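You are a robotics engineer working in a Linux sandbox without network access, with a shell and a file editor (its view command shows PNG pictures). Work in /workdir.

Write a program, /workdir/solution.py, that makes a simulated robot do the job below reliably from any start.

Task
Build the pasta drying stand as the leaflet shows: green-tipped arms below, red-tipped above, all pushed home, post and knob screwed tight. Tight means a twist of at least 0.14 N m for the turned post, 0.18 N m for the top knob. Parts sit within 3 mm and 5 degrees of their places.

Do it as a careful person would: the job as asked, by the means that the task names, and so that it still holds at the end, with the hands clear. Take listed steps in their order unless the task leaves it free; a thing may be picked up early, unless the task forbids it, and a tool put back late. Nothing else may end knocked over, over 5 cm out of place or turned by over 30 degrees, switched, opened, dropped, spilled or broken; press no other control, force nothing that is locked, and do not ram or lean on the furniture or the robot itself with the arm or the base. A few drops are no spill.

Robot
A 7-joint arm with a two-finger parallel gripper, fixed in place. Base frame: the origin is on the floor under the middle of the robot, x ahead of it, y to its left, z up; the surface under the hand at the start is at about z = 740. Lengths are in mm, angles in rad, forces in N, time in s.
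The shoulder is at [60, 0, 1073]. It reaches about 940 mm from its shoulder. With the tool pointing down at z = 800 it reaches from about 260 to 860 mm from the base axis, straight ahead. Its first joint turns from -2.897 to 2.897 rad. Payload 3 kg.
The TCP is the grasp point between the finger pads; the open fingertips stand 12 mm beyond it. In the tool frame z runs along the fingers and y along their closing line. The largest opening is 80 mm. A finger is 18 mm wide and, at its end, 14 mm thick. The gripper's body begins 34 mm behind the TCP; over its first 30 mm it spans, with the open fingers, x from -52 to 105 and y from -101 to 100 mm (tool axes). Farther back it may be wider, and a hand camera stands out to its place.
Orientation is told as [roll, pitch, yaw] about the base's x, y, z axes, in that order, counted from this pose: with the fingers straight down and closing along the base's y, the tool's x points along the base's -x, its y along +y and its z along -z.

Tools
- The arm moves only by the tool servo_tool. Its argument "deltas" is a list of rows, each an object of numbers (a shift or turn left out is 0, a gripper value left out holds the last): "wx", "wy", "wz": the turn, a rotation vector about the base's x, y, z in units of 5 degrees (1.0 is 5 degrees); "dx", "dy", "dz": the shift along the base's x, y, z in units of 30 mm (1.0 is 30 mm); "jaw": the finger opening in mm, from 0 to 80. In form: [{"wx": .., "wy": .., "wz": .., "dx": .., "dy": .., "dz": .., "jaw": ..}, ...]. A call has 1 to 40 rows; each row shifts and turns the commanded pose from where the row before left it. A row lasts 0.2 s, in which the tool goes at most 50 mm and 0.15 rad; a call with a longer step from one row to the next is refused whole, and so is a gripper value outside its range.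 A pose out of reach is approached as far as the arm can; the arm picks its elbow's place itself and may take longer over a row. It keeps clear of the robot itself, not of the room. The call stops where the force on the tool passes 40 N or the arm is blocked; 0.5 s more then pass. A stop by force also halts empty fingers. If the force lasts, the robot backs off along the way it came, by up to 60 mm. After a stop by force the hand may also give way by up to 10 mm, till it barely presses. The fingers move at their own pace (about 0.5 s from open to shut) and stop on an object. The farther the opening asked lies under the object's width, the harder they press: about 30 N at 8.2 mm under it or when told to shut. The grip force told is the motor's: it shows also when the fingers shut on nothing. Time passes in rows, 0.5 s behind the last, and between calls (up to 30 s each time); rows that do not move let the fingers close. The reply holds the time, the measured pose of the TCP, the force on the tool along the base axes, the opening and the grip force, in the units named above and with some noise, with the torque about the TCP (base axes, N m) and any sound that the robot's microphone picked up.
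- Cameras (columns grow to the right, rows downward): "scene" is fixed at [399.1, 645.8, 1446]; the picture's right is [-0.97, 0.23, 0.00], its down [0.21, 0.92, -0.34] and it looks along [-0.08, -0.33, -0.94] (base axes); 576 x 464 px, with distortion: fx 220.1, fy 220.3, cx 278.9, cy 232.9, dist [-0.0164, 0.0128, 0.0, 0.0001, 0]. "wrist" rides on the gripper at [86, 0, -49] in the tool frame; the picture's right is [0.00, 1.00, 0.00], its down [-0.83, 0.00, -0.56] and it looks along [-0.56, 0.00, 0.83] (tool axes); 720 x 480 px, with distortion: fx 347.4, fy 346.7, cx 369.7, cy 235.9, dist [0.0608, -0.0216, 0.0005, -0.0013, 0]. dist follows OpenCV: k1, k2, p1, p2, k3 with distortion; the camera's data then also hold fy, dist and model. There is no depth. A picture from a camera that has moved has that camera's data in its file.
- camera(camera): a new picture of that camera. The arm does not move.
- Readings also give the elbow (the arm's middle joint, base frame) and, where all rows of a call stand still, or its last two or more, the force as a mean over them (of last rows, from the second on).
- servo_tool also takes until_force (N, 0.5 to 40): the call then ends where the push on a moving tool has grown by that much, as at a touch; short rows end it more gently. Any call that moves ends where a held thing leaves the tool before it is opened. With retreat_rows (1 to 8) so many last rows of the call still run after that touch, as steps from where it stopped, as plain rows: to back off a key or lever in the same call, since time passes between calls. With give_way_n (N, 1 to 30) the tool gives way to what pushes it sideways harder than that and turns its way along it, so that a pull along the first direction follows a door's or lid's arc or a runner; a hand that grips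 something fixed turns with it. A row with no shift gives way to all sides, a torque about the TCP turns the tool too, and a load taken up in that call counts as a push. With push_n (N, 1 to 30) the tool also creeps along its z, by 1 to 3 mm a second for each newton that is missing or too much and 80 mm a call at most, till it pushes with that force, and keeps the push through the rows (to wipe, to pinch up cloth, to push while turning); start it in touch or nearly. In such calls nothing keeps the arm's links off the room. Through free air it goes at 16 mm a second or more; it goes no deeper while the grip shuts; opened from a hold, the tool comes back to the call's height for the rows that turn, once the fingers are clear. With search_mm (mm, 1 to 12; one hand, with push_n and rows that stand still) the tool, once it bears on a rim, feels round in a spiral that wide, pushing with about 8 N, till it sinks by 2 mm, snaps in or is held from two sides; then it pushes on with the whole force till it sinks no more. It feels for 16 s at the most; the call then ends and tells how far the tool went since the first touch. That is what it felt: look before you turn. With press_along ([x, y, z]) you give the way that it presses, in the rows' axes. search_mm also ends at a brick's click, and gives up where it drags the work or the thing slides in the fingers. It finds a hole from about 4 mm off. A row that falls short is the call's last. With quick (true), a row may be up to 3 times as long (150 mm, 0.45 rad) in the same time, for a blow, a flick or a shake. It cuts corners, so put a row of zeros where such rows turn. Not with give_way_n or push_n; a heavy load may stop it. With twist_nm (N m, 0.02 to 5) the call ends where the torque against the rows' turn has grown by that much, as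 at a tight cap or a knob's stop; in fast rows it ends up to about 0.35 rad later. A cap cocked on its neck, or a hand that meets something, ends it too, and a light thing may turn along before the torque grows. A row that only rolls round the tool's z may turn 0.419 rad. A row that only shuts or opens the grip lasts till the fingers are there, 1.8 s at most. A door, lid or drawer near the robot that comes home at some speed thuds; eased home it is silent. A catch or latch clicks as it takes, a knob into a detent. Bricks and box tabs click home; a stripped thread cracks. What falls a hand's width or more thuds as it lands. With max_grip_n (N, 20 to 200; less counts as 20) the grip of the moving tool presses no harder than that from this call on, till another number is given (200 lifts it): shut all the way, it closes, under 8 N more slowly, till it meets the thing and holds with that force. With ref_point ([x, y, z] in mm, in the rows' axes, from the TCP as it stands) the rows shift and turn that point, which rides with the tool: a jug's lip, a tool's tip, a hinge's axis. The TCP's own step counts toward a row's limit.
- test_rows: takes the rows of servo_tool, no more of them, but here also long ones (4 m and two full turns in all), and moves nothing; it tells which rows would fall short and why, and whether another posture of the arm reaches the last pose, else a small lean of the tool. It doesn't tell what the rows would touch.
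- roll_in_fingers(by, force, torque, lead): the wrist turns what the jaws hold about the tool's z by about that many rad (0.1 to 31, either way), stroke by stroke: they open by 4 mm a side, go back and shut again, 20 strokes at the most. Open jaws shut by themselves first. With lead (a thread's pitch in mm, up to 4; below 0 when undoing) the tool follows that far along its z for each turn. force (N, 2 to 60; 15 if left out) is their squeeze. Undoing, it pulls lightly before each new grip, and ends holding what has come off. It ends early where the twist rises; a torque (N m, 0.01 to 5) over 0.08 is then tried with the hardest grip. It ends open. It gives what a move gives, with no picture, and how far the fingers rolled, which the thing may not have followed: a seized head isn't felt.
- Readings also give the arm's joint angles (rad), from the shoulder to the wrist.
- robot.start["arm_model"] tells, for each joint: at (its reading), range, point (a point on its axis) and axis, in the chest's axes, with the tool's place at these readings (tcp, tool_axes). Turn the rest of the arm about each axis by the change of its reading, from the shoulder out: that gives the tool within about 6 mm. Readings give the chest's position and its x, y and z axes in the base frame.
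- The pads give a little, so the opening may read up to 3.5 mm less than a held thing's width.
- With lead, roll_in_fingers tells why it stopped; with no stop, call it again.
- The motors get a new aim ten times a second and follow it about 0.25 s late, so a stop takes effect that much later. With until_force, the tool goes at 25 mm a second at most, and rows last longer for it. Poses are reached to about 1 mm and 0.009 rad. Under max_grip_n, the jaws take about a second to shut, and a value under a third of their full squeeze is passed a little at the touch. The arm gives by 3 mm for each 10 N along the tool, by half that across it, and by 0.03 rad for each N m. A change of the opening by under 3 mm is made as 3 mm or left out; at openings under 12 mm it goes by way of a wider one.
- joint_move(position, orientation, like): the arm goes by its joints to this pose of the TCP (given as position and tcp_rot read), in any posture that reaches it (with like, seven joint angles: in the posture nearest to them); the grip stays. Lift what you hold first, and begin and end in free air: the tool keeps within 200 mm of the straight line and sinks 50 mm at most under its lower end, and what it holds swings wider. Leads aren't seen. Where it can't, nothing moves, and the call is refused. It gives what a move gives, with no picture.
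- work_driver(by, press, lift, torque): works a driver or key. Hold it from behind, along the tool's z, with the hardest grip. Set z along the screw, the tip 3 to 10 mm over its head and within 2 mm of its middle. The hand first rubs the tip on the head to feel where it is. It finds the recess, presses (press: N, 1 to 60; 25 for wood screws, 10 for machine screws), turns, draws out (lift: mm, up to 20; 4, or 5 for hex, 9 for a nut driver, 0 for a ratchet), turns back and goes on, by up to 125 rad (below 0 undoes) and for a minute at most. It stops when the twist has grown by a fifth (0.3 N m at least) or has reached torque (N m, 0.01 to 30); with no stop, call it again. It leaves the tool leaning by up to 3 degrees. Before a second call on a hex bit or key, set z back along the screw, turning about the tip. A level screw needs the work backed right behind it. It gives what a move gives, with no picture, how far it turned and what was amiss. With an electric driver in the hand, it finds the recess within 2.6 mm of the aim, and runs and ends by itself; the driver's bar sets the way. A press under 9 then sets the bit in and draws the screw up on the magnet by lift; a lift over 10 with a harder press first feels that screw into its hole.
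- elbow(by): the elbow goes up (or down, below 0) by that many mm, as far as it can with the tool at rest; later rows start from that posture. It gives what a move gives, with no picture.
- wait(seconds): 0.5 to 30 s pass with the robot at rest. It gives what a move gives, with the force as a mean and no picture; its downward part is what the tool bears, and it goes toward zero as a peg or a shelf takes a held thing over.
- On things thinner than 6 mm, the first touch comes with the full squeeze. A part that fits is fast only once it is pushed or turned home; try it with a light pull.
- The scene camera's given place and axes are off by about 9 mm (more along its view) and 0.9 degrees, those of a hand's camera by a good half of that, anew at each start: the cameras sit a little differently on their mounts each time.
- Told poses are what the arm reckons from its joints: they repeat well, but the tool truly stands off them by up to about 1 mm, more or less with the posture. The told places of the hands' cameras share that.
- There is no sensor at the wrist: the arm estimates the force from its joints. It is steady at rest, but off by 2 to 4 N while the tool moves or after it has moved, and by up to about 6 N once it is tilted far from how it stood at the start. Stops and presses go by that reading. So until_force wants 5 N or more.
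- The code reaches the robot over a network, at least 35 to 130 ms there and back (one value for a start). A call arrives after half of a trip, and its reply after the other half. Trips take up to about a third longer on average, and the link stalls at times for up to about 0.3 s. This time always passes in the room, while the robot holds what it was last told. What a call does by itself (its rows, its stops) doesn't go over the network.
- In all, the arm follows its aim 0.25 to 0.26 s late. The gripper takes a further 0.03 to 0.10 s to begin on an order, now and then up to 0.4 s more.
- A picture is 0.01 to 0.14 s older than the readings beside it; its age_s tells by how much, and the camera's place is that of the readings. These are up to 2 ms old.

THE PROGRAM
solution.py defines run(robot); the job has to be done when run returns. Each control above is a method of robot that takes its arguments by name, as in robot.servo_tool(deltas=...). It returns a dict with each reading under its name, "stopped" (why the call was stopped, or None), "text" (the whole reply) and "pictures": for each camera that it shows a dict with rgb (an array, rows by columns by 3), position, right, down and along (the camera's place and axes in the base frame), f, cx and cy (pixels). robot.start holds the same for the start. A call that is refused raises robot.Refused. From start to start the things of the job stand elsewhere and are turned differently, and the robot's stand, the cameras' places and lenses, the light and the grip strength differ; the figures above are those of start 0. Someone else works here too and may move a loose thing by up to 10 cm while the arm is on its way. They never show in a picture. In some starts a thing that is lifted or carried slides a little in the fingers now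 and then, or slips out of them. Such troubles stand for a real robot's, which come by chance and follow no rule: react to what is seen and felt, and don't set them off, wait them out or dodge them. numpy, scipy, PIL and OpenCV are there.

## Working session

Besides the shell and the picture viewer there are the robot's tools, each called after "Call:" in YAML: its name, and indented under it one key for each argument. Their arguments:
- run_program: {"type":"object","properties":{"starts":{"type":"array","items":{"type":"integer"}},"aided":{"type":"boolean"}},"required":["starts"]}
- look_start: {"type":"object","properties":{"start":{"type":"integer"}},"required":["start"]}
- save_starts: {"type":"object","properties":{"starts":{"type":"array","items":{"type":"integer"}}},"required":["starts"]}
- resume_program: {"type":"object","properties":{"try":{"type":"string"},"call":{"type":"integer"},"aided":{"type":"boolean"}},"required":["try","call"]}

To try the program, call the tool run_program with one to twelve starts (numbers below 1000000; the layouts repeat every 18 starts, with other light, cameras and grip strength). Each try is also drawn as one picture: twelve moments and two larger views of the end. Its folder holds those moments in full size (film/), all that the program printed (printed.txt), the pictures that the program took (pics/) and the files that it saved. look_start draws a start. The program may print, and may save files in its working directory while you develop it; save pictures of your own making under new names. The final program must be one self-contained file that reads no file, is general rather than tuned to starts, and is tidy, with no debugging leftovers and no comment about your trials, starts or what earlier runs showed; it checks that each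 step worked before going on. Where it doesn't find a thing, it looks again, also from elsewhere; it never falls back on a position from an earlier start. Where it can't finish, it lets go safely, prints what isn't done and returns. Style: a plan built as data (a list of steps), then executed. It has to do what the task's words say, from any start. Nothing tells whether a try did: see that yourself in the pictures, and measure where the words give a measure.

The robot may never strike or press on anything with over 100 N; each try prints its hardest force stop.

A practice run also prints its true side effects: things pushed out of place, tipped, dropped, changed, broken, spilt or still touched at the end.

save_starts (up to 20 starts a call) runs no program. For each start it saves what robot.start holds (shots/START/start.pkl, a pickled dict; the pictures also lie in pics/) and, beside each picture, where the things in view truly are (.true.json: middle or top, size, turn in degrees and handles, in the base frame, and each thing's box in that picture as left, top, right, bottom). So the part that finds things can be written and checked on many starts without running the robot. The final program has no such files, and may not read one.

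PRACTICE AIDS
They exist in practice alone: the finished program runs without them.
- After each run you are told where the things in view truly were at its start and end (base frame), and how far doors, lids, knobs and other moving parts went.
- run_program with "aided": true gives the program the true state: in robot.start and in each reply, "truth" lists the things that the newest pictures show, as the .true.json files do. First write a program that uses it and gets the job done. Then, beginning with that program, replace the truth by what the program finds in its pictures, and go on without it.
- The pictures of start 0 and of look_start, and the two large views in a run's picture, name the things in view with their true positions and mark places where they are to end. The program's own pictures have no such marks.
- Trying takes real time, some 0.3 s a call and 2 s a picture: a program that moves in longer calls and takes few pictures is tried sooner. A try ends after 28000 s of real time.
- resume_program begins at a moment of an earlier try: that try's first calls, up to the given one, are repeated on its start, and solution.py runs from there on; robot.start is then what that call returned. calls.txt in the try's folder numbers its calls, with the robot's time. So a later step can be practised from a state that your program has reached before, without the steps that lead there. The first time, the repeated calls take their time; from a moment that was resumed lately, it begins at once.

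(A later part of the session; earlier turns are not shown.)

```bash
cd /workdir && cat src/c_vision.py
```

```text
# ------------------------------------------------------------------------------------- vision

def ramp(values, zero, one):
    return np.clip((values - zero) / (one - zero), 0, 1)


def sample(image, pixels):
    """The image at a two-dimensional array of (column, row) places."""
    return cv2.remap(image, pixels.astype(np.float32), None, cv2.INTER_LINEAR, borderMode=cv2.BORDER_REPLICATE)


def materials(rgb):
    """For each material, how much each pixel looks like it."""
    smooth = cv2.GaussianBlur(rgb, (0, 0), 0.8)
    red, green, blue = np.log(smooth + 8).transpose(2, 0, 1)
    tint, hue = np.hypot(red - green, green - blue), np.degrees(np.arctan2(green - blue, red - green))
    table = ramp(blue - red, 0.05, 0.16) * ramp(green - red, -0.05, 0.02)
    level = np.median(smooth[..., 1][table > 0.5]) if table.mean() > 0.02 else np.median(smooth[..., 1])
    light = smooth[..., 1] / level
    maps = {"table": table,
            "white": ramp(tint, 0.15, 0.07) * (0.5 * ramp(light, 0.2, 0.5) + 0.5 * ramp(light, 1.0, 1.5)),
            "wood": ramp(tint, 0.18, 0.3) * ramp(hue + 6 * ramp(light, 0.3, 0.9), 50, 56) * ramp(hue, 95, 80),
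            "red": ramp(tint, 0.4, 0.65) * ramp(np.abs(hue), 27, 18),
            "green": ramp(tint, 0.25, 0.45) * ramp(np.abs(hue - 132), 35, 22)}
    brown = ramp(red - blue, 0.02, 0.14) * ramp(light, 1.1, 0.7)
    maps["dark"] = np.maximum(brown, ramp(light, 0.2, 0.1)) * (1 - maps["wood"]) * (1 - maps["red"] * ramp(light, 0.1, 0.2)) * (1 - maps["green"])
    maps["steel"] = 1 - table
    maps["bright"] = 0.4 * maps["white"] + 0.8 * np.log(np.maximum(light, 0.8))
    return {name: values.astype(np.float32) for name, values in maps.items()}


def camera_place(picture):
    return frame(picture["position"], picture["right"], picture["along"])


class View:
    """One picture of the hand's camera."""

    def __init__(self, picture, eyes, tool, hand_things):
        self.eyes, self.tool, self.hand_things = eyes, tool, hand_things
        self.told = camera_place(picture)
        self.focal = np.array([picture["f"], picture.get("fy", picture["f"])])
        self.centre = np.array([picture["cx"], picture["cy"]])
        self.distortion = picture.get("dist", np.zeros(5))
        self.rgb = picture["rgb"].astype(np.float32)
        self.maps = materials(self.rgb * eyes.balance)

    @property
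    def camera(self):
        return self.told @ self.eyes.mount

    def pixels(self, local):
        """Where points, given in the camera's frame, show; far outside for those out of view."""
        flat = local[..., :2] / np.maximum(local[..., 2:], 1e-3)
        flat = flat / np.maximum(norm(flat, axis=-1, keepdims=True) / 1.6, 1)
        (x, y), square = np.moveaxis(flat, -1, 0), (flat ** 2).sum(axis=-1)
        k1, k2, p1, p2, k3 = self.distortion
        scale = 1 + square * (k1 + square * (k2 + square * k3)) + 2 * p1 * y + 2 * p2 * x
        return np.stack([x * scale + p2 * square, y * scale + p1 * square], axis=-1) * self.focal + self.centre

    def project(self, points):
        return self.pixels(apply(inv(self.camera), points))

    def shows(self, pixels, border=0):
        return ((pixels >= border) & (pixels <= np.array(self.rgb.shape[1::-1]) - 1 - border)).all(axis=-1)

    def cover(self, things):
        """The pixels that the things hide."""
        mask = np.zeros(self.rgb.shape[:2], np.uint8)
        for thing in things:
            for piece in thing.part.pieces:
                hull = cv2.convexHull(self.project(apply(thing.place, piece.points)).astype(np.int32))
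                cv2.fillConvexPoly(mask, hull, 1)
        return cv2.dilate(mask, np.ones((7, 7))).astype(np.float32)

    def outline(self, thing, piece, bodies):
        """Points on the piece's outline that nothing hides, and the outward normals in the picture."""
        camera = self.camera
        local = apply(inv(camera) @ thing.place, piece.points)
        local = local[local[:, 2] > 5]
        if len(local) < 4:
            return np.zeros((0, 3)), np.zeros((0, 2))
        flat = local[:, :2] / local[:, 2:]
        loop = cv2.convexHull(flat.astype(np.float32), returnPoints=False).ravel()
        loop = np.r_[loop, loop[0]]
        arc = np.r_[0, np.cumsum(norm(np.diff(flat[loop], axis=0), axis=1))] * self.focal[0]
        steps = np.arange(1, arc[-1] - 1, max(3, arc[-1] / 300))
        rays = np.column_stack([flat, 1 / local[:, 2]])[loop]
        here, ahead = (np.column_stack([np.interp(s, arc, values) for values in rays.T]) for s in (steps, steps + 0.5))
        here, ahead = (np.column_stack([r[:, :2], np.ones(len(r))]) / r[:, 2:] for r in (here, ahead))
        keep = self.shows(self.pixels(here), 5)
        points, tangents = apply(camera, here[keep]), self.pixels(ahead[keep]) - self.pixels(here[keep])
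        keep = np.ones(len(points), bool)
        for other, body in bodies:
            if body is not piece or other is not thing:
                back = inv(other.place)
                entry = body.entry(apply(back, origin(camera)), apply(back, points))
                keep &= entry > (1e6 if body.material in (piece.material, "finger") else 0.995)
        return points[keep], unit(tangents[keep])[:, ::-1] * (1, -1)

    def hole_evidence(self, hub):
        """Above 0 where the hub's low and high holes are as its pose says, below where they are swapped."""
        tone = np.log(cv2.GaussianBlur(self.rgb, (0, 0), 0.8).sum(axis=2) + 20)
        spot = np.vstack([np.c_[np.zeros(12), ring(radius, 12)] for radius in (1.5, 3.5, 5.5, 7.5)])
        evidence = 0.0
        for face in range(8):
            side = hub.place @ pose(turn=Z * face * np.pi / 4) @ pose(X * HUB_FLAT)
            facing = axis(side, 0) @ unit(origin(self.camera) - apply(side, Z * 26))
            pixels = np.array([self.project(apply(side, spot + Z * height)) for height in HOLE_HEIGHTS])
            if facing > 0.15 and self.shows(pixels).all():
                low, high = sample(tone, pixels).std(axis=1) + 0.01
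                evidence += facing * np.log(low / high) * (-1) ** face
        return evidence

    def edges(self, points, normals, material, reach):
        """How far along each normal the material ends, in pixels, and how clear that edge is.

        With a reach (mm) the edge is sought that far by colour; without, close by and exactly."""
        local = apply(inv(self.camera), points)
        spans = np.clip(max(reach, 0.7) * self.focal[0] / local[:, 2], 2.5, 60)[:, None]
        ticks = np.arange(-np.ceil(spans.max()) - 4, np.ceil(spans.max()) + 4.1, 0.5)
        places = self.pixels(local)[:, None] + ticks[:, None] * normals[:, None]
        likeness = cv2.blur(sample(self.maps[material], places), (5, 1))
        drop = likeness[:, :-12] - likeness[:, 12:]
        colours = cv2.GaussianBlur(sample(self.rgb, places), (5, 1), 1.0)
        slope = norm(colours[:, 7:-5] - colours[:, 5:-7], axis=2)
        ticks, rows = ticks[6:-6], np.arange(len(points))
        if material == "steel":
            drop = np.maximum(drop, 0.3)
        cue = slope if reach == 0 else drop * (1 + ramp(slope, 0, 40))
        best = np.argmax(cue * (np.abs(ticks) <= spans) * (1 - 0.4 * (ticks / spans) ** 2), axis=1).clip(1, len(ticks) - 2)
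        before, peak, after = (cue[rows, best + k] for k in (-1, 0, 1))
        offsets = ticks[best] + 0.5 * np.clip((after - before) / np.maximum(2 * (2 * peak - before - after), 1e-6), -0.5, 0.5)
        clarity = ramp(drop[rows, best], 0.05, 0.3) * ramp(slope[rows, best], 2, 10)
        return offsets, clarity * self.shows(places[rows, best + 6], 3)


@dataclass
class Fit:
    motion: np.ndarray      # takes the things from where they were thought to be to where they are
    support: dict           # by material: the share of the outline that lies on an edge

    @property
    def quality(self):
        return np.mean(list(self.support.values())) if self.support else 0.0


class Eyes:
    """Finds and measures things with the hand's camera, whose mount it also calibrates."""

    def __init__(self, robot, hand):
        self.robot, self.hand = robot, hand
        self.seat = inv(hand.place) @ camera_place(robot.start["pictures"]["wrist"])    # as told, on the tool
        self.mount = np.eye(4)      # from the told place to the true one
        self.balance = np.ones(3, np.float32)
        self.calibrated = False

    def look(self):
        hand = self.hand
        picture = self.robot.camera(camera="wrist")["pictures"]["wrist"]
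        tool = camera_place(picture) @ inv(self.seat)
        things = [Thing(fingers(hand.gap), tool)] + ([hand.held.moved(tool)] if hand.held else [])
        return View(picture, self, tool, things)

    def fit(self, views, things, basis, spread, reach=10.0, hiders=(), mount_spread=(0,) * 6):
        """Moves the things as one body till their outlines lie on the edges in the views.

        The spreads are the expected shifts and turns of the things, along the axes of basis, and
        of the camera on its mount; reach is how far the edges may be from where they are expected."""
        spread = np.r_[spread, mount_spread] * np.tile(np.repeat([1, DEG], 3), 2)
        state, mount = np.zeros(12), self.mount
        for share in (1, 1, 0.6, 0.35, 0.2, 0.1, 0, 0, 0):
            motion = basis @ pose(*(state * spread)[:6].reshape(2, 3)) @ inv(basis)
            rows, offsets, clarity, kinds = self.measure(views, [thing.moved(motion) for thing in things],
                                                         motion @ basis, reach * share, hiders)
            if len(offsets) < 12:
                self.mount = mount
                return Fit(np.eye(4), {})
            rows, change = rows * spread, np.zeros(12)
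            weight = clarity * min(1, 150 * len(views) / len(offsets))
            for width in (8, 4, 2, 1) if share else (2, 1, 1):
                misses = (offsets - rows @ change) / (width * (0.6 + reach * share / 5))
                weighted = rows.T * (weight / (1 + misses ** 2) ** 2)
                change = np.linalg.solve(weighted @ rows + np.eye(12), weighted @ offsets - state)
            state += change
            self.mount = mount @ pose(*(state * spread)[6:].reshape(2, 3))
        on_edge = clarity * ramp(np.abs(offsets - rows @ change), 2.0, 1.0)
        support = {kind: on_edge[kinds == kind].mean() for kind in set(kinds.tolist()) if (kinds == kind).sum() > 7}
        return Fit(basis @ pose(*(state * spread)[:6].reshape(2, 3)) @ inv(basis), support)

    def best_fit(self, views, things, starts, basis, spread, reach, hiders=()):
        """The best of the fits that begin with each of the starts, which are motions of the things."""
        fits = [self.fit(views, [thing.moved(start) for thing in things], basis, spread, reach, hiders)
                for start in starts]
        return max((Fit(fit.motion @ start, fit.support) for fit, start in zip(fits, starts)),
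                   key=lambda fit: fit.quality)

    def slide(self, views, guesses, reach, hiders=(), lean=0):
        """Slides each guess over the table to its edges.  Gives the one that fits best, and how well.

        With a lean (degrees) it may also rise and tilt, as where it rests on something else."""
        results = []
        for guess in guesses:
            spin = 0 if guess.part in (FOOT, KNOB) and not guess.lying else 10
            fit = self.fit(views, [guess], pose(guess.middle), (reach, reach, lean, lean, lean, spin), reach, hiders)
            results.append((guess.moved(fit.motion), fit.quality))
        return max(results, key=lambda result: result[1])

    @staticmethod
    def measure(views, things, basis, reach, hiders):
        """For each outline point: how it moves with the things and the mount, and where its edge is."""
        found = [(np.zeros((0, 12)), [], [], [])]
        parts = [thing.part for thing in things]
        for view in views:
            around = things + list(hiders) + [thing for thing in view.hand_things if thing.part not in parts]
            bodies = [(thing, piece) for thing in around for piece in thing.part.pieces]
            for thing, piece in bodies[:sum(len(part.pieces) for part in parts)]:
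                points, normals = view.outline(thing, piece, bodies) if piece.material else ([], [])
                if len(points):
                    local = apply(inv(view.camera), points)
                    pull = np.column_stack([((view.pixels(local + step / 100) - view.pixels(local)) * normals).sum(axis=1) * 100
                                            for step in np.eye(3)])
                    turned_pull = pull @ view.camera[:3, :3].T @ basis[:3, :3]
                    rows = np.hstack([turned_pull, np.cross(apply(inv(basis), points), turned_pull),
                                      -pull, -np.cross(local, pull)])
                    offsets, clarity = view.edges(points, normals, piece.material, reach)
                    scale = np.minimum(local[:, 2] / 130, 1)        # close by, a pixel is finer than the model
                    found.append((rows * scale[:, None], offsets * scale, clarity, [piece.material] * len(points)))
        return [np.concatenate(column) for column in zip(*found)]


def ring(radius, count=16):
    return np.array([heading(a)[:2] * radius for a in np.arange(count) * 2 * np.pi / count])


def strip(first, last, *sides):
    return grid(np.linspace(first, last, 2 + int(abs(last - first) / 12)), sides)


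class Chart:
    """The views joined into a map of the materials in a level plane."""

    CELL = 2.5

    def __init__(self, views, height, centre, radius, hiders=()):
        self.corner = centre[:2] - radius
        ticks = np.arange(0, 2 * radius, self.CELL)
        points = np.stack(np.broadcast_arrays(self.corner[0] + ticks, self.corner[1] + ticks[:, None], height), axis=-1)
        self.maps, total = dict.fromkeys(views[0].maps, 0), 1e-9
        for view in views:
            pixels = view.project(points)
            steepness = np.abs(unit(points - origin(view.camera))[..., 2])
            weight = view.shows(pixels) * (1 - sample(view.cover([*view.hand_things, *hiders]), pixels)) * steepness ** 12
            self.maps = {name: values + weight * sample(view.maps[name], pixels) for name, values in self.maps.items()}
            total = total + weight
        self.maps = {name: (values / total).astype(np.float32) for name, values in self.maps.items()}

    def table(self):
        """The outline of the table top."""
        mask = cv2.morphologyEx((self.maps["table"] > 0.5).astype(np.uint8), cv2.MORPH_CLOSE, np.ones((5, 5)))
        mask = cv2.morphologyEx(mask, cv2.MORPH_OPEN, np.ones((9, 9)))
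        patches = cv2.findContours(mask, cv2.RETR_EXTERNAL, cv2.CHAIN_APPROX_SIMPLE)[0]
        if not patches:
            raise Setback("the table is not in view")
        hull = cv2.convexHull(max(patches, key=cv2.contourArea))
        return (hull * self.CELL + self.corner).astype(np.float32)

    def matches(self, pattern, turns, table, count, apart):
        """The best places and turns for a pattern, a list of (material, present or not, points)."""
        inside = np.zeros(self.maps["table"].shape, np.uint8)
        cv2.fillConvexPoly(inside, ((table - self.corner) / self.CELL).astype(np.int32), 1)
        seeds = np.argwhere((self.maps[pattern[0][0]] > 0.4) & (inside > 0))[:, ::-1]
        seeds = seeds[::1 + len(seeds) // 6000]
        if not len(seeds):
            return []
        scores = np.ones((len(turns), len(seeds)))
        for index, turn in enumerate(turns):
            for material, present, points in pattern:
                share = sample(self.maps[material], seeds[:, None] + points @ pose(turn=Z * turn)[:2, :2].T / self.CELL).mean(axis=1)
                scores[index] *= share if present else 1 - share
        best, turn, found = scores.max(axis=0), np.asarray(turns)[scores.argmax(axis=0)], []
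        places = seeds * self.CELL + self.corner
        while len(found) < count and best.max() > 0.2:
            index = best.argmax()
            found.append((places[index], turn[index], best[index]))
            best = np.where(norm(places - places[index], axis=1) < apart, 0, best)
        return found


def arm_pattern(part):
    shaft = (-25, 25 - part.length)
    return [(part.pieces[1].material, True, strip(-8, 8, 0)), ("wood", True, strip(*shaft, 0)),
            ("wood", False, strip(*shaft, -13, 13))]


def on_side(part, height, way=X):
    return frame(Z * height - way * part.length / 2, Z, way)


# For each part: its pattern from above, the turns to try, and the poses it may have in the pattern.
ALL_ROUND = np.arange(0, 360, 4) * DEG
LOOKS = {
    LEAFLET: ([("white", True, strip(0, 10, *range(-195, 196, 30))), ("table", True, strip(-35, -22, *range(-195, 196, 30))),
               ("white", False, strip(-5, 10, -245, -230)), ("white", False, strip(-5, 10, 230, 245))],
              ALL_ROUND, [pose(-X * 10, Y * LEAFLET_LEAN)]),
    FOOT: ([("white", True, np.vstack([ring(30), ring(66)])), ("white", False, ring(94))], [0], [pose()]),
    POST: ([("wood", True, strip(-60, 60, -9, 0, 9)), ("wood", False, strip(-60, 60, -28, 28)),
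            ("wood", False, grid((-92, 92), (-10, 10)))],
           ALL_ROUND, [frame(Z * 18 - way * POST_WOOD / 2, Z, way) for way in (X, -X)]),
    HUB: ([("dark", True, np.vstack([ring(12), ring(22)])), ("dark", False, ring(50)), ("wood", False, ring(22))],
          [0], [pose(turn=Z * turn * DEG) for turn in (0, 15, 30)]),
    KNOB: ([("wood", True, np.vstack([ring(4), ring(10)])), ("wood", False, ring(26))], [0], [pose()]),
    **{part: (arm_pattern(part), ALL_ROUND,
              [frame((TIP_LENGTH / 2 - part.length, 0, height), Z, X) for height in (RACK_HEIGHT, 6)])
       for part in (GREEN, RED)}}


def resting_poses(thing):
    """The ways in which a thing may have come to rest where it is."""
    part, spot = thing.part, pose([*thing.middle[:2], TABLE_Z])
    if part in (HUB, KNOB):
        lies = LOOKS[part][2] + [on_side(part, part.width / 2, heading(a)) for a in np.arange(0, 360, 20) * DEG]
    else:
        way = heading(bearing(axis(thing.place)))
        lies = [on_side(part, height, way) for height in ((18,) if part is POST else (RACK_HEIGHT, 6))]
    return [Thing(part, spot @ lie) for lie in lies]
```

```bash
cd /workdir && cat src/d_motion.py
```

```text
# ------------------------------------------------------------------- kinematics and clearance

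HAND_DOWN = np.diag([-1.0, 1.0, -1.0])
FAR_REACH = 680.0       # how far out the hand goes while it is high up


def balls(radius, xs, ys, zs):
    return grid(xs, ys, zs, [radius])


HAND_BALLS = np.vstack([balls(16, (-36, -12, 12, 30), np.linspace(-85, 85, 8), (-50, -85)),
                        balls(20, (58, 87), (-8, 8), (-54,)),
                        balls(25, (-60, 60), (0,), (-125,)),
                        balls(48, (0,), (0,), (-125, -165, -207, -245))])


def finger_balls(gap):
    return np.vstack([balls(7, (-3, 3), (-gap / 2 - 7, gap / 2 + 7), (5, -5)),
                      balls(11, (0,), (-gap / 2 - 13, gap / 2 + 13), (-22,))])


def part_balls(thing):
    rows = [(*apply(thing.place, Z * z), piece.high[1]) for piece in thing.part.pieces
            for z in np.linspace(piece.low[2], piece.high[2], 2 + int((piece.high[2] - piece.low[2]) / 15))]
    return np.array(rows)


class Kinematics:
    """The arm's own model, worked out for many postures at once."""

    def __init__(self, start):
        model = start["arm_model"]
        chest_x, _, chest_z = start["chest axes"]
        chest = frame(start["chest position"], chest_x, chest_z)
        self.rest = np.array(model["at"])
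        self.low, self.high = np.transpose(model["range"])
        self.points = apply(chest, model["point"])
        self.axes = unit(np.array(model["axis"]) @ chest[:3, :3].T)
        self.tool = chest @ frame(model["tcp"], model["tool_axes"][0], model["tool_axes"][2])
        self.shoulder = self.points[0]

    def outward(self, point):
        """The level line from the shoulder to a point."""
        return (point - self.shoulder) * (1, 1, 0)

    def forward(self, joints):
        """The tool's poses, and a point and the axis of each joint."""
        motion = np.tile(np.eye(4), (len(joints), 1, 1))
        points, axes = [], []
        for point, line, change in zip(self.points, self.axes, (joints - self.rest).T):
            points.append(motion[:, :3, :3] @ point + motion[:, :3, 3])
            axes.append(motion[:, :3, :3] @ line)
            step = np.tile(np.eye(4), (len(joints), 1, 1))
            step[:, :3, :3] = Rotation.from_rotvec(np.outer(change, line)).as_matrix()
            step[:, :3, 3] = point - step[:, :3, :3] @ point
            motion = motion @ step
        return motion @ self.tool, np.stack(points, axis=1), np.stack(axes, axis=1)

    def solve(self, goals, seeds, margin=0.2):
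        """The postures near the seeds that reach the goals, and whether each does."""
        goals, low, high = np.array(goals), self.low + margin, self.high - margin
        joints = np.clip(seeds, low, high)
        reached, busy = np.zeros(len(joints), bool), np.arange(len(joints))
        for _ in range(60):
            tools, points, axes = self.forward(joints[busy])
            turn = Rotation.from_matrix(goals[busy, :3, :3] @ tools[:, :3, :3].transpose(0, 2, 1)).as_rotvec()
            error = np.hstack([(goals[busy, :3, 3] - tools[:, :3, 3]) / 300, turn])
            reached[busy] = norm(error, axis=1) < 1e-3
            jacobian = np.concatenate([np.cross(axes, tools[:, None, :3, 3] - points) / 300, axes], axis=2)
            ease = np.tile([1, 1, 0.5, 1, 1, 1, 1], (len(busy), 1))
            for _ in range(2):
                eased = jacobian * ease[..., None]
                square = eased.transpose(0, 2, 1) @ eased + 1e-3 * np.eye(6)
                step = ease * (eased @ np.linalg.solve(square, error[..., None]))[..., 0]
                ease = ease * ~np.where(step < 0, joints[busy] <= low, joints[busy] >= high)
            step *= 0.4 / np.maximum(np.abs(step).max(axis=1, keepdims=True), 0.4)
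            joints[busy] = np.clip(joints[busy] + step, low, high)
            busy = busy[~reached[busy]]
            if not len(busy):
                break
        return joints, reached

    def seeds(self, goal):
        """Postures to solve from: with the elbow up and to either side, or with the wrist bent."""
        out = bearing(self.outward(origin(goal)))
        if axis(goal)[2] > -0.5:
            side = np.sign(np.cross(heading(out), axis(goal))[2])
            return [[out - 0.4 * side, 0.5, 0, 2, -side * twist, 1.5, roll]
                    for twist in (-1.3, 1.3) for roll in (-2.4, -0.8, 0.8)]
        roll = wrap(out - bearing(-axis(goal, 0)) + 0.8) - 0.8
        return [[out - swivel, 0.5, swivel, 2, 0, 1, roll] for swivel in (0, -1.2, 1.2)]

    def awkwardness(self, joints):
        """Grows as the elbow leaves the top of its circle and as joints near their ends."""
        _, points, _ = self.forward(joints)
        side = unit(np.cross(points[:, 4] - self.shoulder, Z))
        swing = np.abs(((points[:, 3] - self.shoulder) * side).sum(axis=1))
        slack = np.minimum(joints - self.low, self.high - joints)
        stretch = np.maximum(1.0 - joints[:, 3], 0)
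        return swing / 60 + 8 * np.maximum(0.5 - slack, 0).sum(axis=1) + 25 * stretch ** 2 + np.abs(joints[:, 2]) / 2

    def clearance(self, joints, tool_balls, obstacles):
        """For each posture, the least distance from the arm to the obstacles and to the table."""
        tools, points, axes = self.forward(joints)
        elbow, wrist = points[:, 3], points[:, 4]
        links = [(wrist + axes[:, 5] * 85, 47), (wrist + axes[:, 5] * 85 - axes[:, 4] * 70, 45),
                 ((wrist + tools[:, :3, 3] - tools[:, :3, 2] * 207) / 2, 52), (wrist, 57)]
        links += [(wrist + (elbow - wrist) * share, 65) for share in (0.25, 0.5, 0.75, 1.0)]
        on_tool = tool_balls[:, :3] @ tools[:, :3, :3].transpose(0, 2, 1) + tools[:, None, :3, 3]
        centres = np.concatenate([on_tool, np.stack([centre for centre, _ in links], axis=1)], axis=1)
        radii = np.r_[tool_balls[:, 3], [radius for _, radius in links]]
        over_table = (centres[..., 2] - TABLE_Z - radii).min(axis=1)
        apart = np.full(len(joints), 100.0)
        for thing in obstacles:
            apart = np.minimum(apart, (thing.distance(centres) - radii).min(axis=1))
        return apart, over_table


# ------------------------------------------------------------------------------------ the hand

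class Hand:
    """The robot's controls in terms of poses; keeps track of the aim and of what is held."""

    def __init__(self, robot):
        self.robot = robot
        self.kinematics = Kinematics(robot.start)
        self.held = None        # a Thing, placed in the tool's frame
        self.note(robot.start)
        self.aim = self.place

    def note(self, reply):
        self.reply = reply
        self.place = pose(reply["position"])
        self.place[:3, :3] = Rotation.from_euler("xyz", reply["tcp_rot"]).as_matrix() @ HAND_DOWN
        self.joints = np.array(reply["joint angles"])
        self.force = np.array(reply["wrist_force"])
        self.gap = reply["finger_gap"]
        if reply["stopped"]:
            self.aim = self.place

    def check_hold(self):
        if self.held and self.gap < self.held.part.width * 0.6 - 2:
            name, self.held = self.held.part.name, None
            raise Setback(f"the {name} slipped out of the fingers")

    def follow(self, aims, step=40.0, swing=0.14, jaw=None, **options):
        """Moves the tool through the poses.  Tells whether it got there without a stop."""
        rows = []
        for aim in aims:
            shift, turn = difference(self.aim, aim)
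            count = int(np.ceil(max(norm(shift) / step, norm(turn) / swing, 1)))
            values = np.r_[shift / 30, turn / (5 * DEG)] / count
            row = dict(zip(("dx", "dy", "dz", "wx", "wy", "wz"), values.tolist()))
            rows += [row if jaw is None else dict(row, jaw=float(jaw))] * count
            self.aim = aim
        for first in range(0, len(rows), 40):
            self.note(self.robot.servo_tool(deltas=rows[first:first + 40], **options))
            self.check_hold()
            if self.reply["stopped"]:
                return False
        return True

    def go(self, aim, **options):
        """A straight move on which nothing should be met."""
        if not self.follow([aim], **options):
            raise Setback(f"a move was stopped: {self.reply['stopped']}")

    def shift(self, by, **options):
        self.go(pose(by) @ self.aim, **options)

    def feel(self, by, force=8, step=4):
        """A slow move that ends at a touch.  Tells whether there was one."""
        return not self.follow([pose(by) @ self.aim], step=step, until_force=force)

    def settle(self, goal, point=(0, 0, 0)):
        """Goes to a pose and trims the aim till a point of the tool reads right."""
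        self.go(goal, step=20)
        for _ in range(5):
            error = apply(goal, point) - apply(self.place, point)
            if norm(error) < 0.45:
                break
            self.shift(error * 0.7)

    def set_jaw(self, opening):
        """A force stop also halts the fingers, so they are then told again."""
        for _ in range(3):
            if self.follow([self.aim], jaw=opening):
                break

    def release(self, opening):
        self.held = None
        self.set_jaw(opening)

    def swing_to(self, joints):
        """A move by the joints, which also fixes the elbow's place."""
        goal = self.kinematics.forward(joints[None])[0][0]
        with warnings.catch_warnings():
            warnings.simplefilter("ignore")     # Euler angles are not unique for a level hand
            angles = Rotation.from_matrix(goal[:3, :3] @ HAND_DOWN).as_euler("xyz")
        self.aim = goal
        self.note(self.robot.joint_move(position=origin(goal).tolist(), orientation=angles.tolist(),
                                        like=joints.tolist()))
        self.check_hold()
        if self.reply["stopped"]:
            raise Setback(f"a move was stopped: {self.reply['stopped']}")

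    def roll(self, **options):
        """Screws down what is between the fingers.  Tells how far they rolled and why they stopped."""
        self.note(self.robot.roll_in_fingers(**options))
        self.aim = self.place
        rolled = re.search(r"fingers rolled: (-?[\d.]+)", self.reply["text"])
        return float(rolled[1]) if rolled else 0.0, self.reply["stopped"]

    def body(self, gap=None, held=None):
        """The hand as balls in the tool's frame."""
        return np.vstack([HAND_BALLS, finger_balls(self.gap if gap is None else gap)]
                         + ([part_balls(held)] if held else []))

    def choose(self, options, obstacles, body, room=20.0):
        """The best of the options, each a cost and a run of tool poses that ends at the work.

        Gives its index and the posture for its first pose."""
        kinematics = self.kinematics
        trials = [(index, seed) for index, (_, run) in enumerate(options) for seed in kinematics.seeds(run[-1])]
        indices, joints = np.array([index for index, _ in trials]), np.array([seed for _, seed in trials])
        strain, apart = np.zeros(len(trials)), np.full(len(trials), np.inf)
        for stage in reversed(range(len(options[0][1]))):
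            joints, reached = kinematics.solve([options[index][1][stage] for index in indices], joints)
            indices, joints, strain, apart = (values[reached] for values in (indices, joints, strain, apart))
            if not len(indices):
                raise Setback("the place is out of reach")
            distance, over_table = kinematics.clearance(joints, body, obstacles)
            apart = np.minimum(apart, np.where(over_table < 1, -1, distance))
            strain = np.maximum(strain, kinematics.awkwardness(joints))
        crowding = 20 * np.maximum(1 - apart / room, 0) ** 2 + np.where(apart < 1, 1000, 0)
        way = np.abs(joints - self.joints).sum(axis=1) / 5
        best = np.argmin(np.array([options[index][0] for index in indices]) + strain + crowding + way)
        if apart[best] < 1:
            raise Setback("there is no room for the hand")
        return indices[best], joints[best]

    def raised(self, joints, height):
        """The poses and postures on the way up to a height, drawing in where the reach calls for it."""
        kinematics = self.kinematics
        start = kinematics.forward(joints[None])[0][0]
        rise, out = max(height - origin(start)[2], 0), kinematics.outward(origin(start))
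        inward = unit(out) * min(max(norm(out) - FAR_REACH, 0), rise)
        run = [start] + between(start, pose(Z * rise - inward) @ start, 1 + int(rise / 25))
        postures, reached = kinematics.solve(run, np.tile(joints, (len(run), 1)), margin=0.03)
        return run[-1], postures, reached.all()

    def travel(self, joints, obstacles):
        """Goes to a posture: up as far as needed, across by the joints, and down."""
        kinematics, body = self.kinematics, self.body(held=self.held)
        routes = []
        for height in TABLE_Z + np.array([0, 130, 190, 250, 310, 370, 430]):
            (top, up, can_rise), (_, down, can_sink) = self.raised(self.joints, height), self.raised(joints, height)
            if can_rise and can_sink:
                across = np.linspace(up[-1], down[-1], 3 + int(np.abs(down[-1] - up[-1]).max() / 0.05))
                upright = np.minimum(*kinematics.clearance(np.vstack([up, down]), body, obstacles))
                ends = min(upright[0], upright[len(up)], 10)
                room = min(np.minimum(*kinematics.clearance(across, body, obstacles)).min(), 30)
                routes.append((min(room, upright.min() - ends + 30) - height / 1000, top, across))
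                if room == 30 and upright.min() >= ends:
                    break
        if not routes or max(route[0] for route in routes) < 5:
            raise Setback("there is no free way for the arm")
        _, top, across = max(routes, key=lambda route: route[0])
        if norm(origin(top) - origin(self.place)) > 5:
            self.go(top)
        for posture in self.legs(across):
            self.swing_to(posture)
        goal = kinematics.forward(joints[None])[0][0]
        if norm(origin(goal) - origin(self.aim)) > 2:
            self.go(goal)

    def legs(self, postures):
        """Splits a move by the joints till the tool keeps near a straight line on each leg."""
        path = self.kinematics.forward(postures)[0][:, :3, 3]
        stray = norm(path - np.linspace(path[0], path[-1], len(path)), axis=1).max()
        sag = min(path[0, 2], path[-1, 2]) - path[:, 2].min()
        if len(path) < 3 or (stray < 120 and sag < 25):
            return [postures[-1]]
        half = len(path) // 2
        return self.legs(postures[:half + 1]) + self.legs(postures[half:])
```

```bash
cd /workdir && cat src/e_scene.py
```

```text
# -------------------------------------------------------------------------- what is on the table

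STOCK = {POST: 1, GREEN: 4, RED: 4, HUB: 1, KNOB: 1}
GOOD_FIT = 0.4          # the least share of an outline that has to lie on edges


class Scene:
    """Knows where the things are, and looks for them with the hand's camera."""

    def __init__(self, hand, eyes):
        self.hand, self.eyes = hand, eyes
        self.table = None
        self.stand = np.eye(4)
        self.built = [Thing(FOOT, SEAT[FOOT])]      # placed in the stand's frame
        self.loose, self.leaflet, self.racks = [], [], {}
        self.sweeps = 0

    @property
    def standing(self):
        return [thing.moved(self.stand) for thing in self.built]

    def fitted(self, part):
        return [thing for thing in self.built if thing.part is part]

    def obstacles(self, *left_out):
        things = self.standing + self.loose + self.leaflet + list(self.racks.values())
        return [thing for thing in things if thing not in left_out and thing.part not in left_out]

    def visit(self, options, gap=80, *left_out):
        """Takes the hand to the first pose of the best option.  Gives that option's index."""
        hand = self.hand
        index, joints = hand.choose(options, self.obstacles(*left_out), hand.body(hand.gap if hand.held else gap))
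        hand.travel(joints, self.obstacles())
        return index

    def look_at(self, point, yaw, height, side=0.0):
        """A picture of a point from so high over it; yaw 0 looks away from the robot."""
        inward, options = bearing(-self.hand.kinematics.outward(point)), []
        for change in (0, -20, 20, -40, 40):
            back = heading(inward + (yaw + change) * DEG)
            place = point + Z * height + back * (0.6 * height - 56) + np.cross(Z, back) * side
            options.append((abs(change) / 10, [frame(place, back, -Z)]))
        self.visit(options)
        return self.eyes.look()

    def sweep(self):
        """Pictures from high up, as far to either side as the table goes; from other places each time."""
        kinematics = self.hand.kinematics
        first = bearing(kinematics.outward(origin(self.stand if self.leaflet else self.hand.place)))
        turn, reach = ((0, 500), (-0.2, 450), (0.15, 540))[self.sweeps % 3]
        self.sweeps += 1

        def look(step):
            out = heading(first + turn + step * 0.55)
            place = kinematics.shoulder * (1, 1, 0) + out * reach + Z * (TABLE_Z + 440)
            self.visit([(0, [frame(place, -out, -Z - out * 0.25)])])
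            return self.eyes.look()

        views = [look(0)]
        for steps, side in (((1, 2, 3), -1), ((-1, -2, -3), 0)):
            view = views[0]
            for step in steps:
                if np.array_split(view.maps["table"], 3, axis=1)[side].mean() < 0.25:
                    break
                view = look(step)
                views.append(view)
        return views

    def chart(self, views, hiders=()):
        return Chart(views, TABLE_Z + 20, self.hand.kinematics.shoulder, 1100, hiders)

    def find(self, views, chart, part, count=1, known=()):
        """The likeliest things of a kind in the views, apart from the known ones."""
        pattern, turns, lies = LOOKS[part]
        results = []
        for place, turn, score in chart.matches(pattern, turns, self.table, count + 3, max(part.width, 20)):
            guesses = [Thing(part, pose([*place, TABLE_Z], Z * turn) @ lie) for lie in lies]
            thing, quality = self.eyes.slide(views, guesses, 25 if part in (LEAFLET, FOOT) else 10, known)
            results.append((score * quality, thing))
        found = []
        for merit, thing in sorted(results, key=lambda result: -result[0]):
            if merit > 0.15 and all(other.distance(thing.middle) > 3 for other in [*known, *found]):
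                found.append(thing)
        return found[:count]

    def missing(self, part):
        """How many parts of a kind are neither in the stand nor known to lie on the table."""
        return STOCK[part] - sum(thing.part is part for thing in self.built + self.loose)

    def survey(self):
        """Finds the stand and, if the hand is empty and does not block the view, the loose parts."""
        views = self.sweep()
        if not self.leaflet:
            chart = self.chart(views)
            self.table = chart.table()
            self.leaflet = self.find(views, chart, LEAFLET)
        feet = self.find(views, self.chart(views, self.leaflet), FOOT)
        if not feet or not self.leaflet:
            raise Setback("the foot or the leaflet is not to be seen")
        self.stand = pose(origin(feet[0].place) - origin(self.stand)) @ self.stand
        if self.eyes.calibrated:
            self.inspect(reach=20)
        else:
            views = self.calibrate(views)
            self.leaflet = [self.eyes.slide(views, self.leaflet, 20)[0]]
        if not self.hand.held:
            self.find_loose(views)

    def find_loose(self, views):
        chart, before, self.loose = self.chart(views, self.leaflet + self.standing), self.loose, []
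        for part in STOCK:
            found = self.find(views, chart, part, self.missing(part), self.obstacles(RACK)) if self.missing(part) else []
            self.loose += found
            if len(found) == 4 and part not in self.racks:
                middle = np.mean([thing.middle for thing in found], axis=0) * (1, 1, 0) + Z * TABLE_Z
                self.racks[part] = Thing(RACK, frame(middle, axis(found[0].place), Z))
        if self.sweeps > 1:
            for thing in self.loose:
                if all(thing.offset(old.place) > 8 for old in before):
                    self.examine(thing)

    def examine(self, thing):
        """Looks from three sides at a thing that has been moved or dropped, to tell how it lies."""
        views = [self.look_at(thing.middle, yaw, 300 if thing.part.length > 100 else 220) for yaw in (-70, 0, 70)]
        hiders = self.obstacles(thing, RACK, LEAFLET)
        flat, flat_quality = self.eyes.slide(views, resting_poses(thing), 15, hiders)
        leaning, leaning_quality = self.eyes.slide(views, resting_poses(flat)[:2] + [flat], 15, hiders, lean=8)
        thing.place = (leaning if leaning_quality > flat_quality + 0.08 else flat).place

    def calibrate(self, far_views):
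        """Works out the camera's place on its mount, and its colour cast, from the foot seen from all round."""
        eyes, centre = self.eyes, apply(self.stand, Z * FOOT_TOP)
        near_views = [self.look_at(centre, *where) for where in
                      ((-100, 130), (-90, 270, 110), (0, 270, -110), (10, 130), (130, 270), (140, 130))]
        views = far_views + near_views
        for reach in (25, 6):
            fit = eyes.fit(views, self.standing, self.stand, (20, 20, 0, 0, 0, 0), reach, mount_spread=(6, 6, 6, 0.8, 0.8, 0.8))
            self.stand = fit.motion @ self.stand
        if fit.quality < 0.7:
            eyes.mount = np.eye(4)
            raise Setback("the camera could not be calibrated on the foot")
        spots = apply(self.stand, [np.c_[ring(50), np.full(16, FOOT_TOP)]])
        white = np.median(np.hstack([sample(view.rgb, view.project(spots)) for view in near_views]), axis=1)[0]
        eyes.balance, eyes.calibrated = (white.mean() / white).astype(np.float32), True
        for view in views:
            view.maps = materials(view.rgb * eyes.balance)
        return views

    def stand_motion(self, views, things, reach, spin=0):
        """How the stand has slid and turned, going by these parts of it."""
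        hiders = self.standing[len(things):]
        turns = (0, -15, 15) if spin and reach > 10 else (0,)
        fit = self.eyes.best_fit(views, things, [about(origin(self.stand), Z * turn * DEG) for turn in turns],
                                 self.stand, (reach, reach, 0, 0, 0, spin), reach, hiders)
        if fit.support.get("bright", 0) < 0.85:     # the rim's three edges are easily mixed up
            toward = heading(bearing(origin(views[0].camera) - origin(self.stand)))
            fit = self.eyes.best_fit(views, things, [pose(toward * nudge) @ fit.motion for nudge in (0, -5, 5)],
                                     self.stand, (3, 3, 0, 0, 0, spin), 1.5, hiders)
        if fit.support.get("bright", 0) < GOOD_FIT:
            raise Setback("the foot is not where it was")
        return fit.motion

    def fit_stand(self, views, reach):
        """Corrects the stand's place, and its turn by the hub or, more exactly, by the arms."""
        core = len(SEAT)
        self.stand = self.stand_motion(views, self.standing[:core], reach, 8 if self.fitted(HUB) else 0) @ self.stand
        if self.standing[core:]:
            fit = self.eyes.fit(views, self.standing[core:], self.stand, (0, 0, 3, 0, 0, 4), 12, self.standing[:core])
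            if fit.quality > GOOD_FIT:
                self.stand = self.stand @ pose(turn=Z * bearing(axis(fit.motion, 0)))

    def foot_shift(self, view, limit=6):
        """How far the foot is from where it is thought to be."""
        shift = origin(self.stand_motion([view], self.standing[:1], 10))
        if norm(shift) > limit:
            raise Setback("the foot is not where it was")
        return shift

    def inspect(self, reach=15):
        """Measures the stand from three sides, looking past what is held."""
        side = 110 if self.hand.held else 0
        views = [self.look_at(apply(self.stand, Z * FOOT_TOP), yaw, 310, side) for yaw in (-80, 0, 80)]
        self.fit_stand(views, reach)
        if self.fitted(HUB) and not self.fitted(GREEN):
            if sum(view.hole_evidence(self.fitted(HUB)[0].moved(self.stand)) for view in views) < 0:
                self.stand = self.stand @ pose(turn=Z * np.pi / 4)
        return views

    def confirm_top(self):
        """Makes sure that the last part put on the stand is there.  Gives how far it is over its seat."""
        views = self.inspect()
        *others, top = self.standing
        fit = self.eyes.fit(views, [top], top.place, (1, 1, 4, 1, 1, 0), 6, others)
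        if fit.quality < GOOD_FIT:
            self.built.pop()
            raise Setback(f"the {top.part.name} is not on the stand")
        return origin(inv(self.stand @ SEAT[top.part]) @ fit.motion @ top.place)[2]

    def seen_hold(self, view, least=0.6):
        """Where the camera sees the held part, in the tool's frame."""
        held, spread = self.hand.held.moved(view.tool), (6, 0.7, 3, 0, 4, 0.5)
        fit = self.eyes.fit([view], [held], view.tool, spread, 10)
        if fit.quality < 0.75:
            slides = [pose((x, 0, z), Y * pitch * DEG) for x, z, pitch in grid((0, -10, 10), (0, 6), (0, -12, 12))]
            starts = [view.tool @ slide @ inv(view.tool) for slide in slides]
            wider = self.eyes.best_fit([view], [held], starts, view.tool, spread, 6)
            fit = wider if wider.quality > fit.quality + 0.15 else fit
        if fit.quality < least:
            raise Setback(f"the {held.part.name} does not sit in the fingers as it should")
        return inv(view.tool) @ fit.motion @ held.place

    def check_hold(self, view):
        """Follows a slide of the held part, where it is more than the picture's own error."""
        held, seen = self.hand.held, self.seen_hold(view)
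        if held.offset(seen) > 2.5:
            held.place = seen

    def locate(self, thing):
        """Measures a loose thing from close by.  Gives the motion from where it was thought to be."""
        view = self.eyes.look()
        upright_hub = thing.part is HUB and not thing.lying
        guesses = [thing.moved(about(thing.middle, Z * turn * DEG)) for turn in ((0, -15, 15) if upright_hub else (0,))]
        seen, quality = self.eyes.slide([view], guesses, 10, self.obstacles(thing, RACK, LEAFLET))
        if quality < GOOD_FIT:
            raise Setback(f"the {thing.part.name} is not where it was")
        motion, thing.place = seen.place @ inv(thing.place), seen.place
        return motion
```

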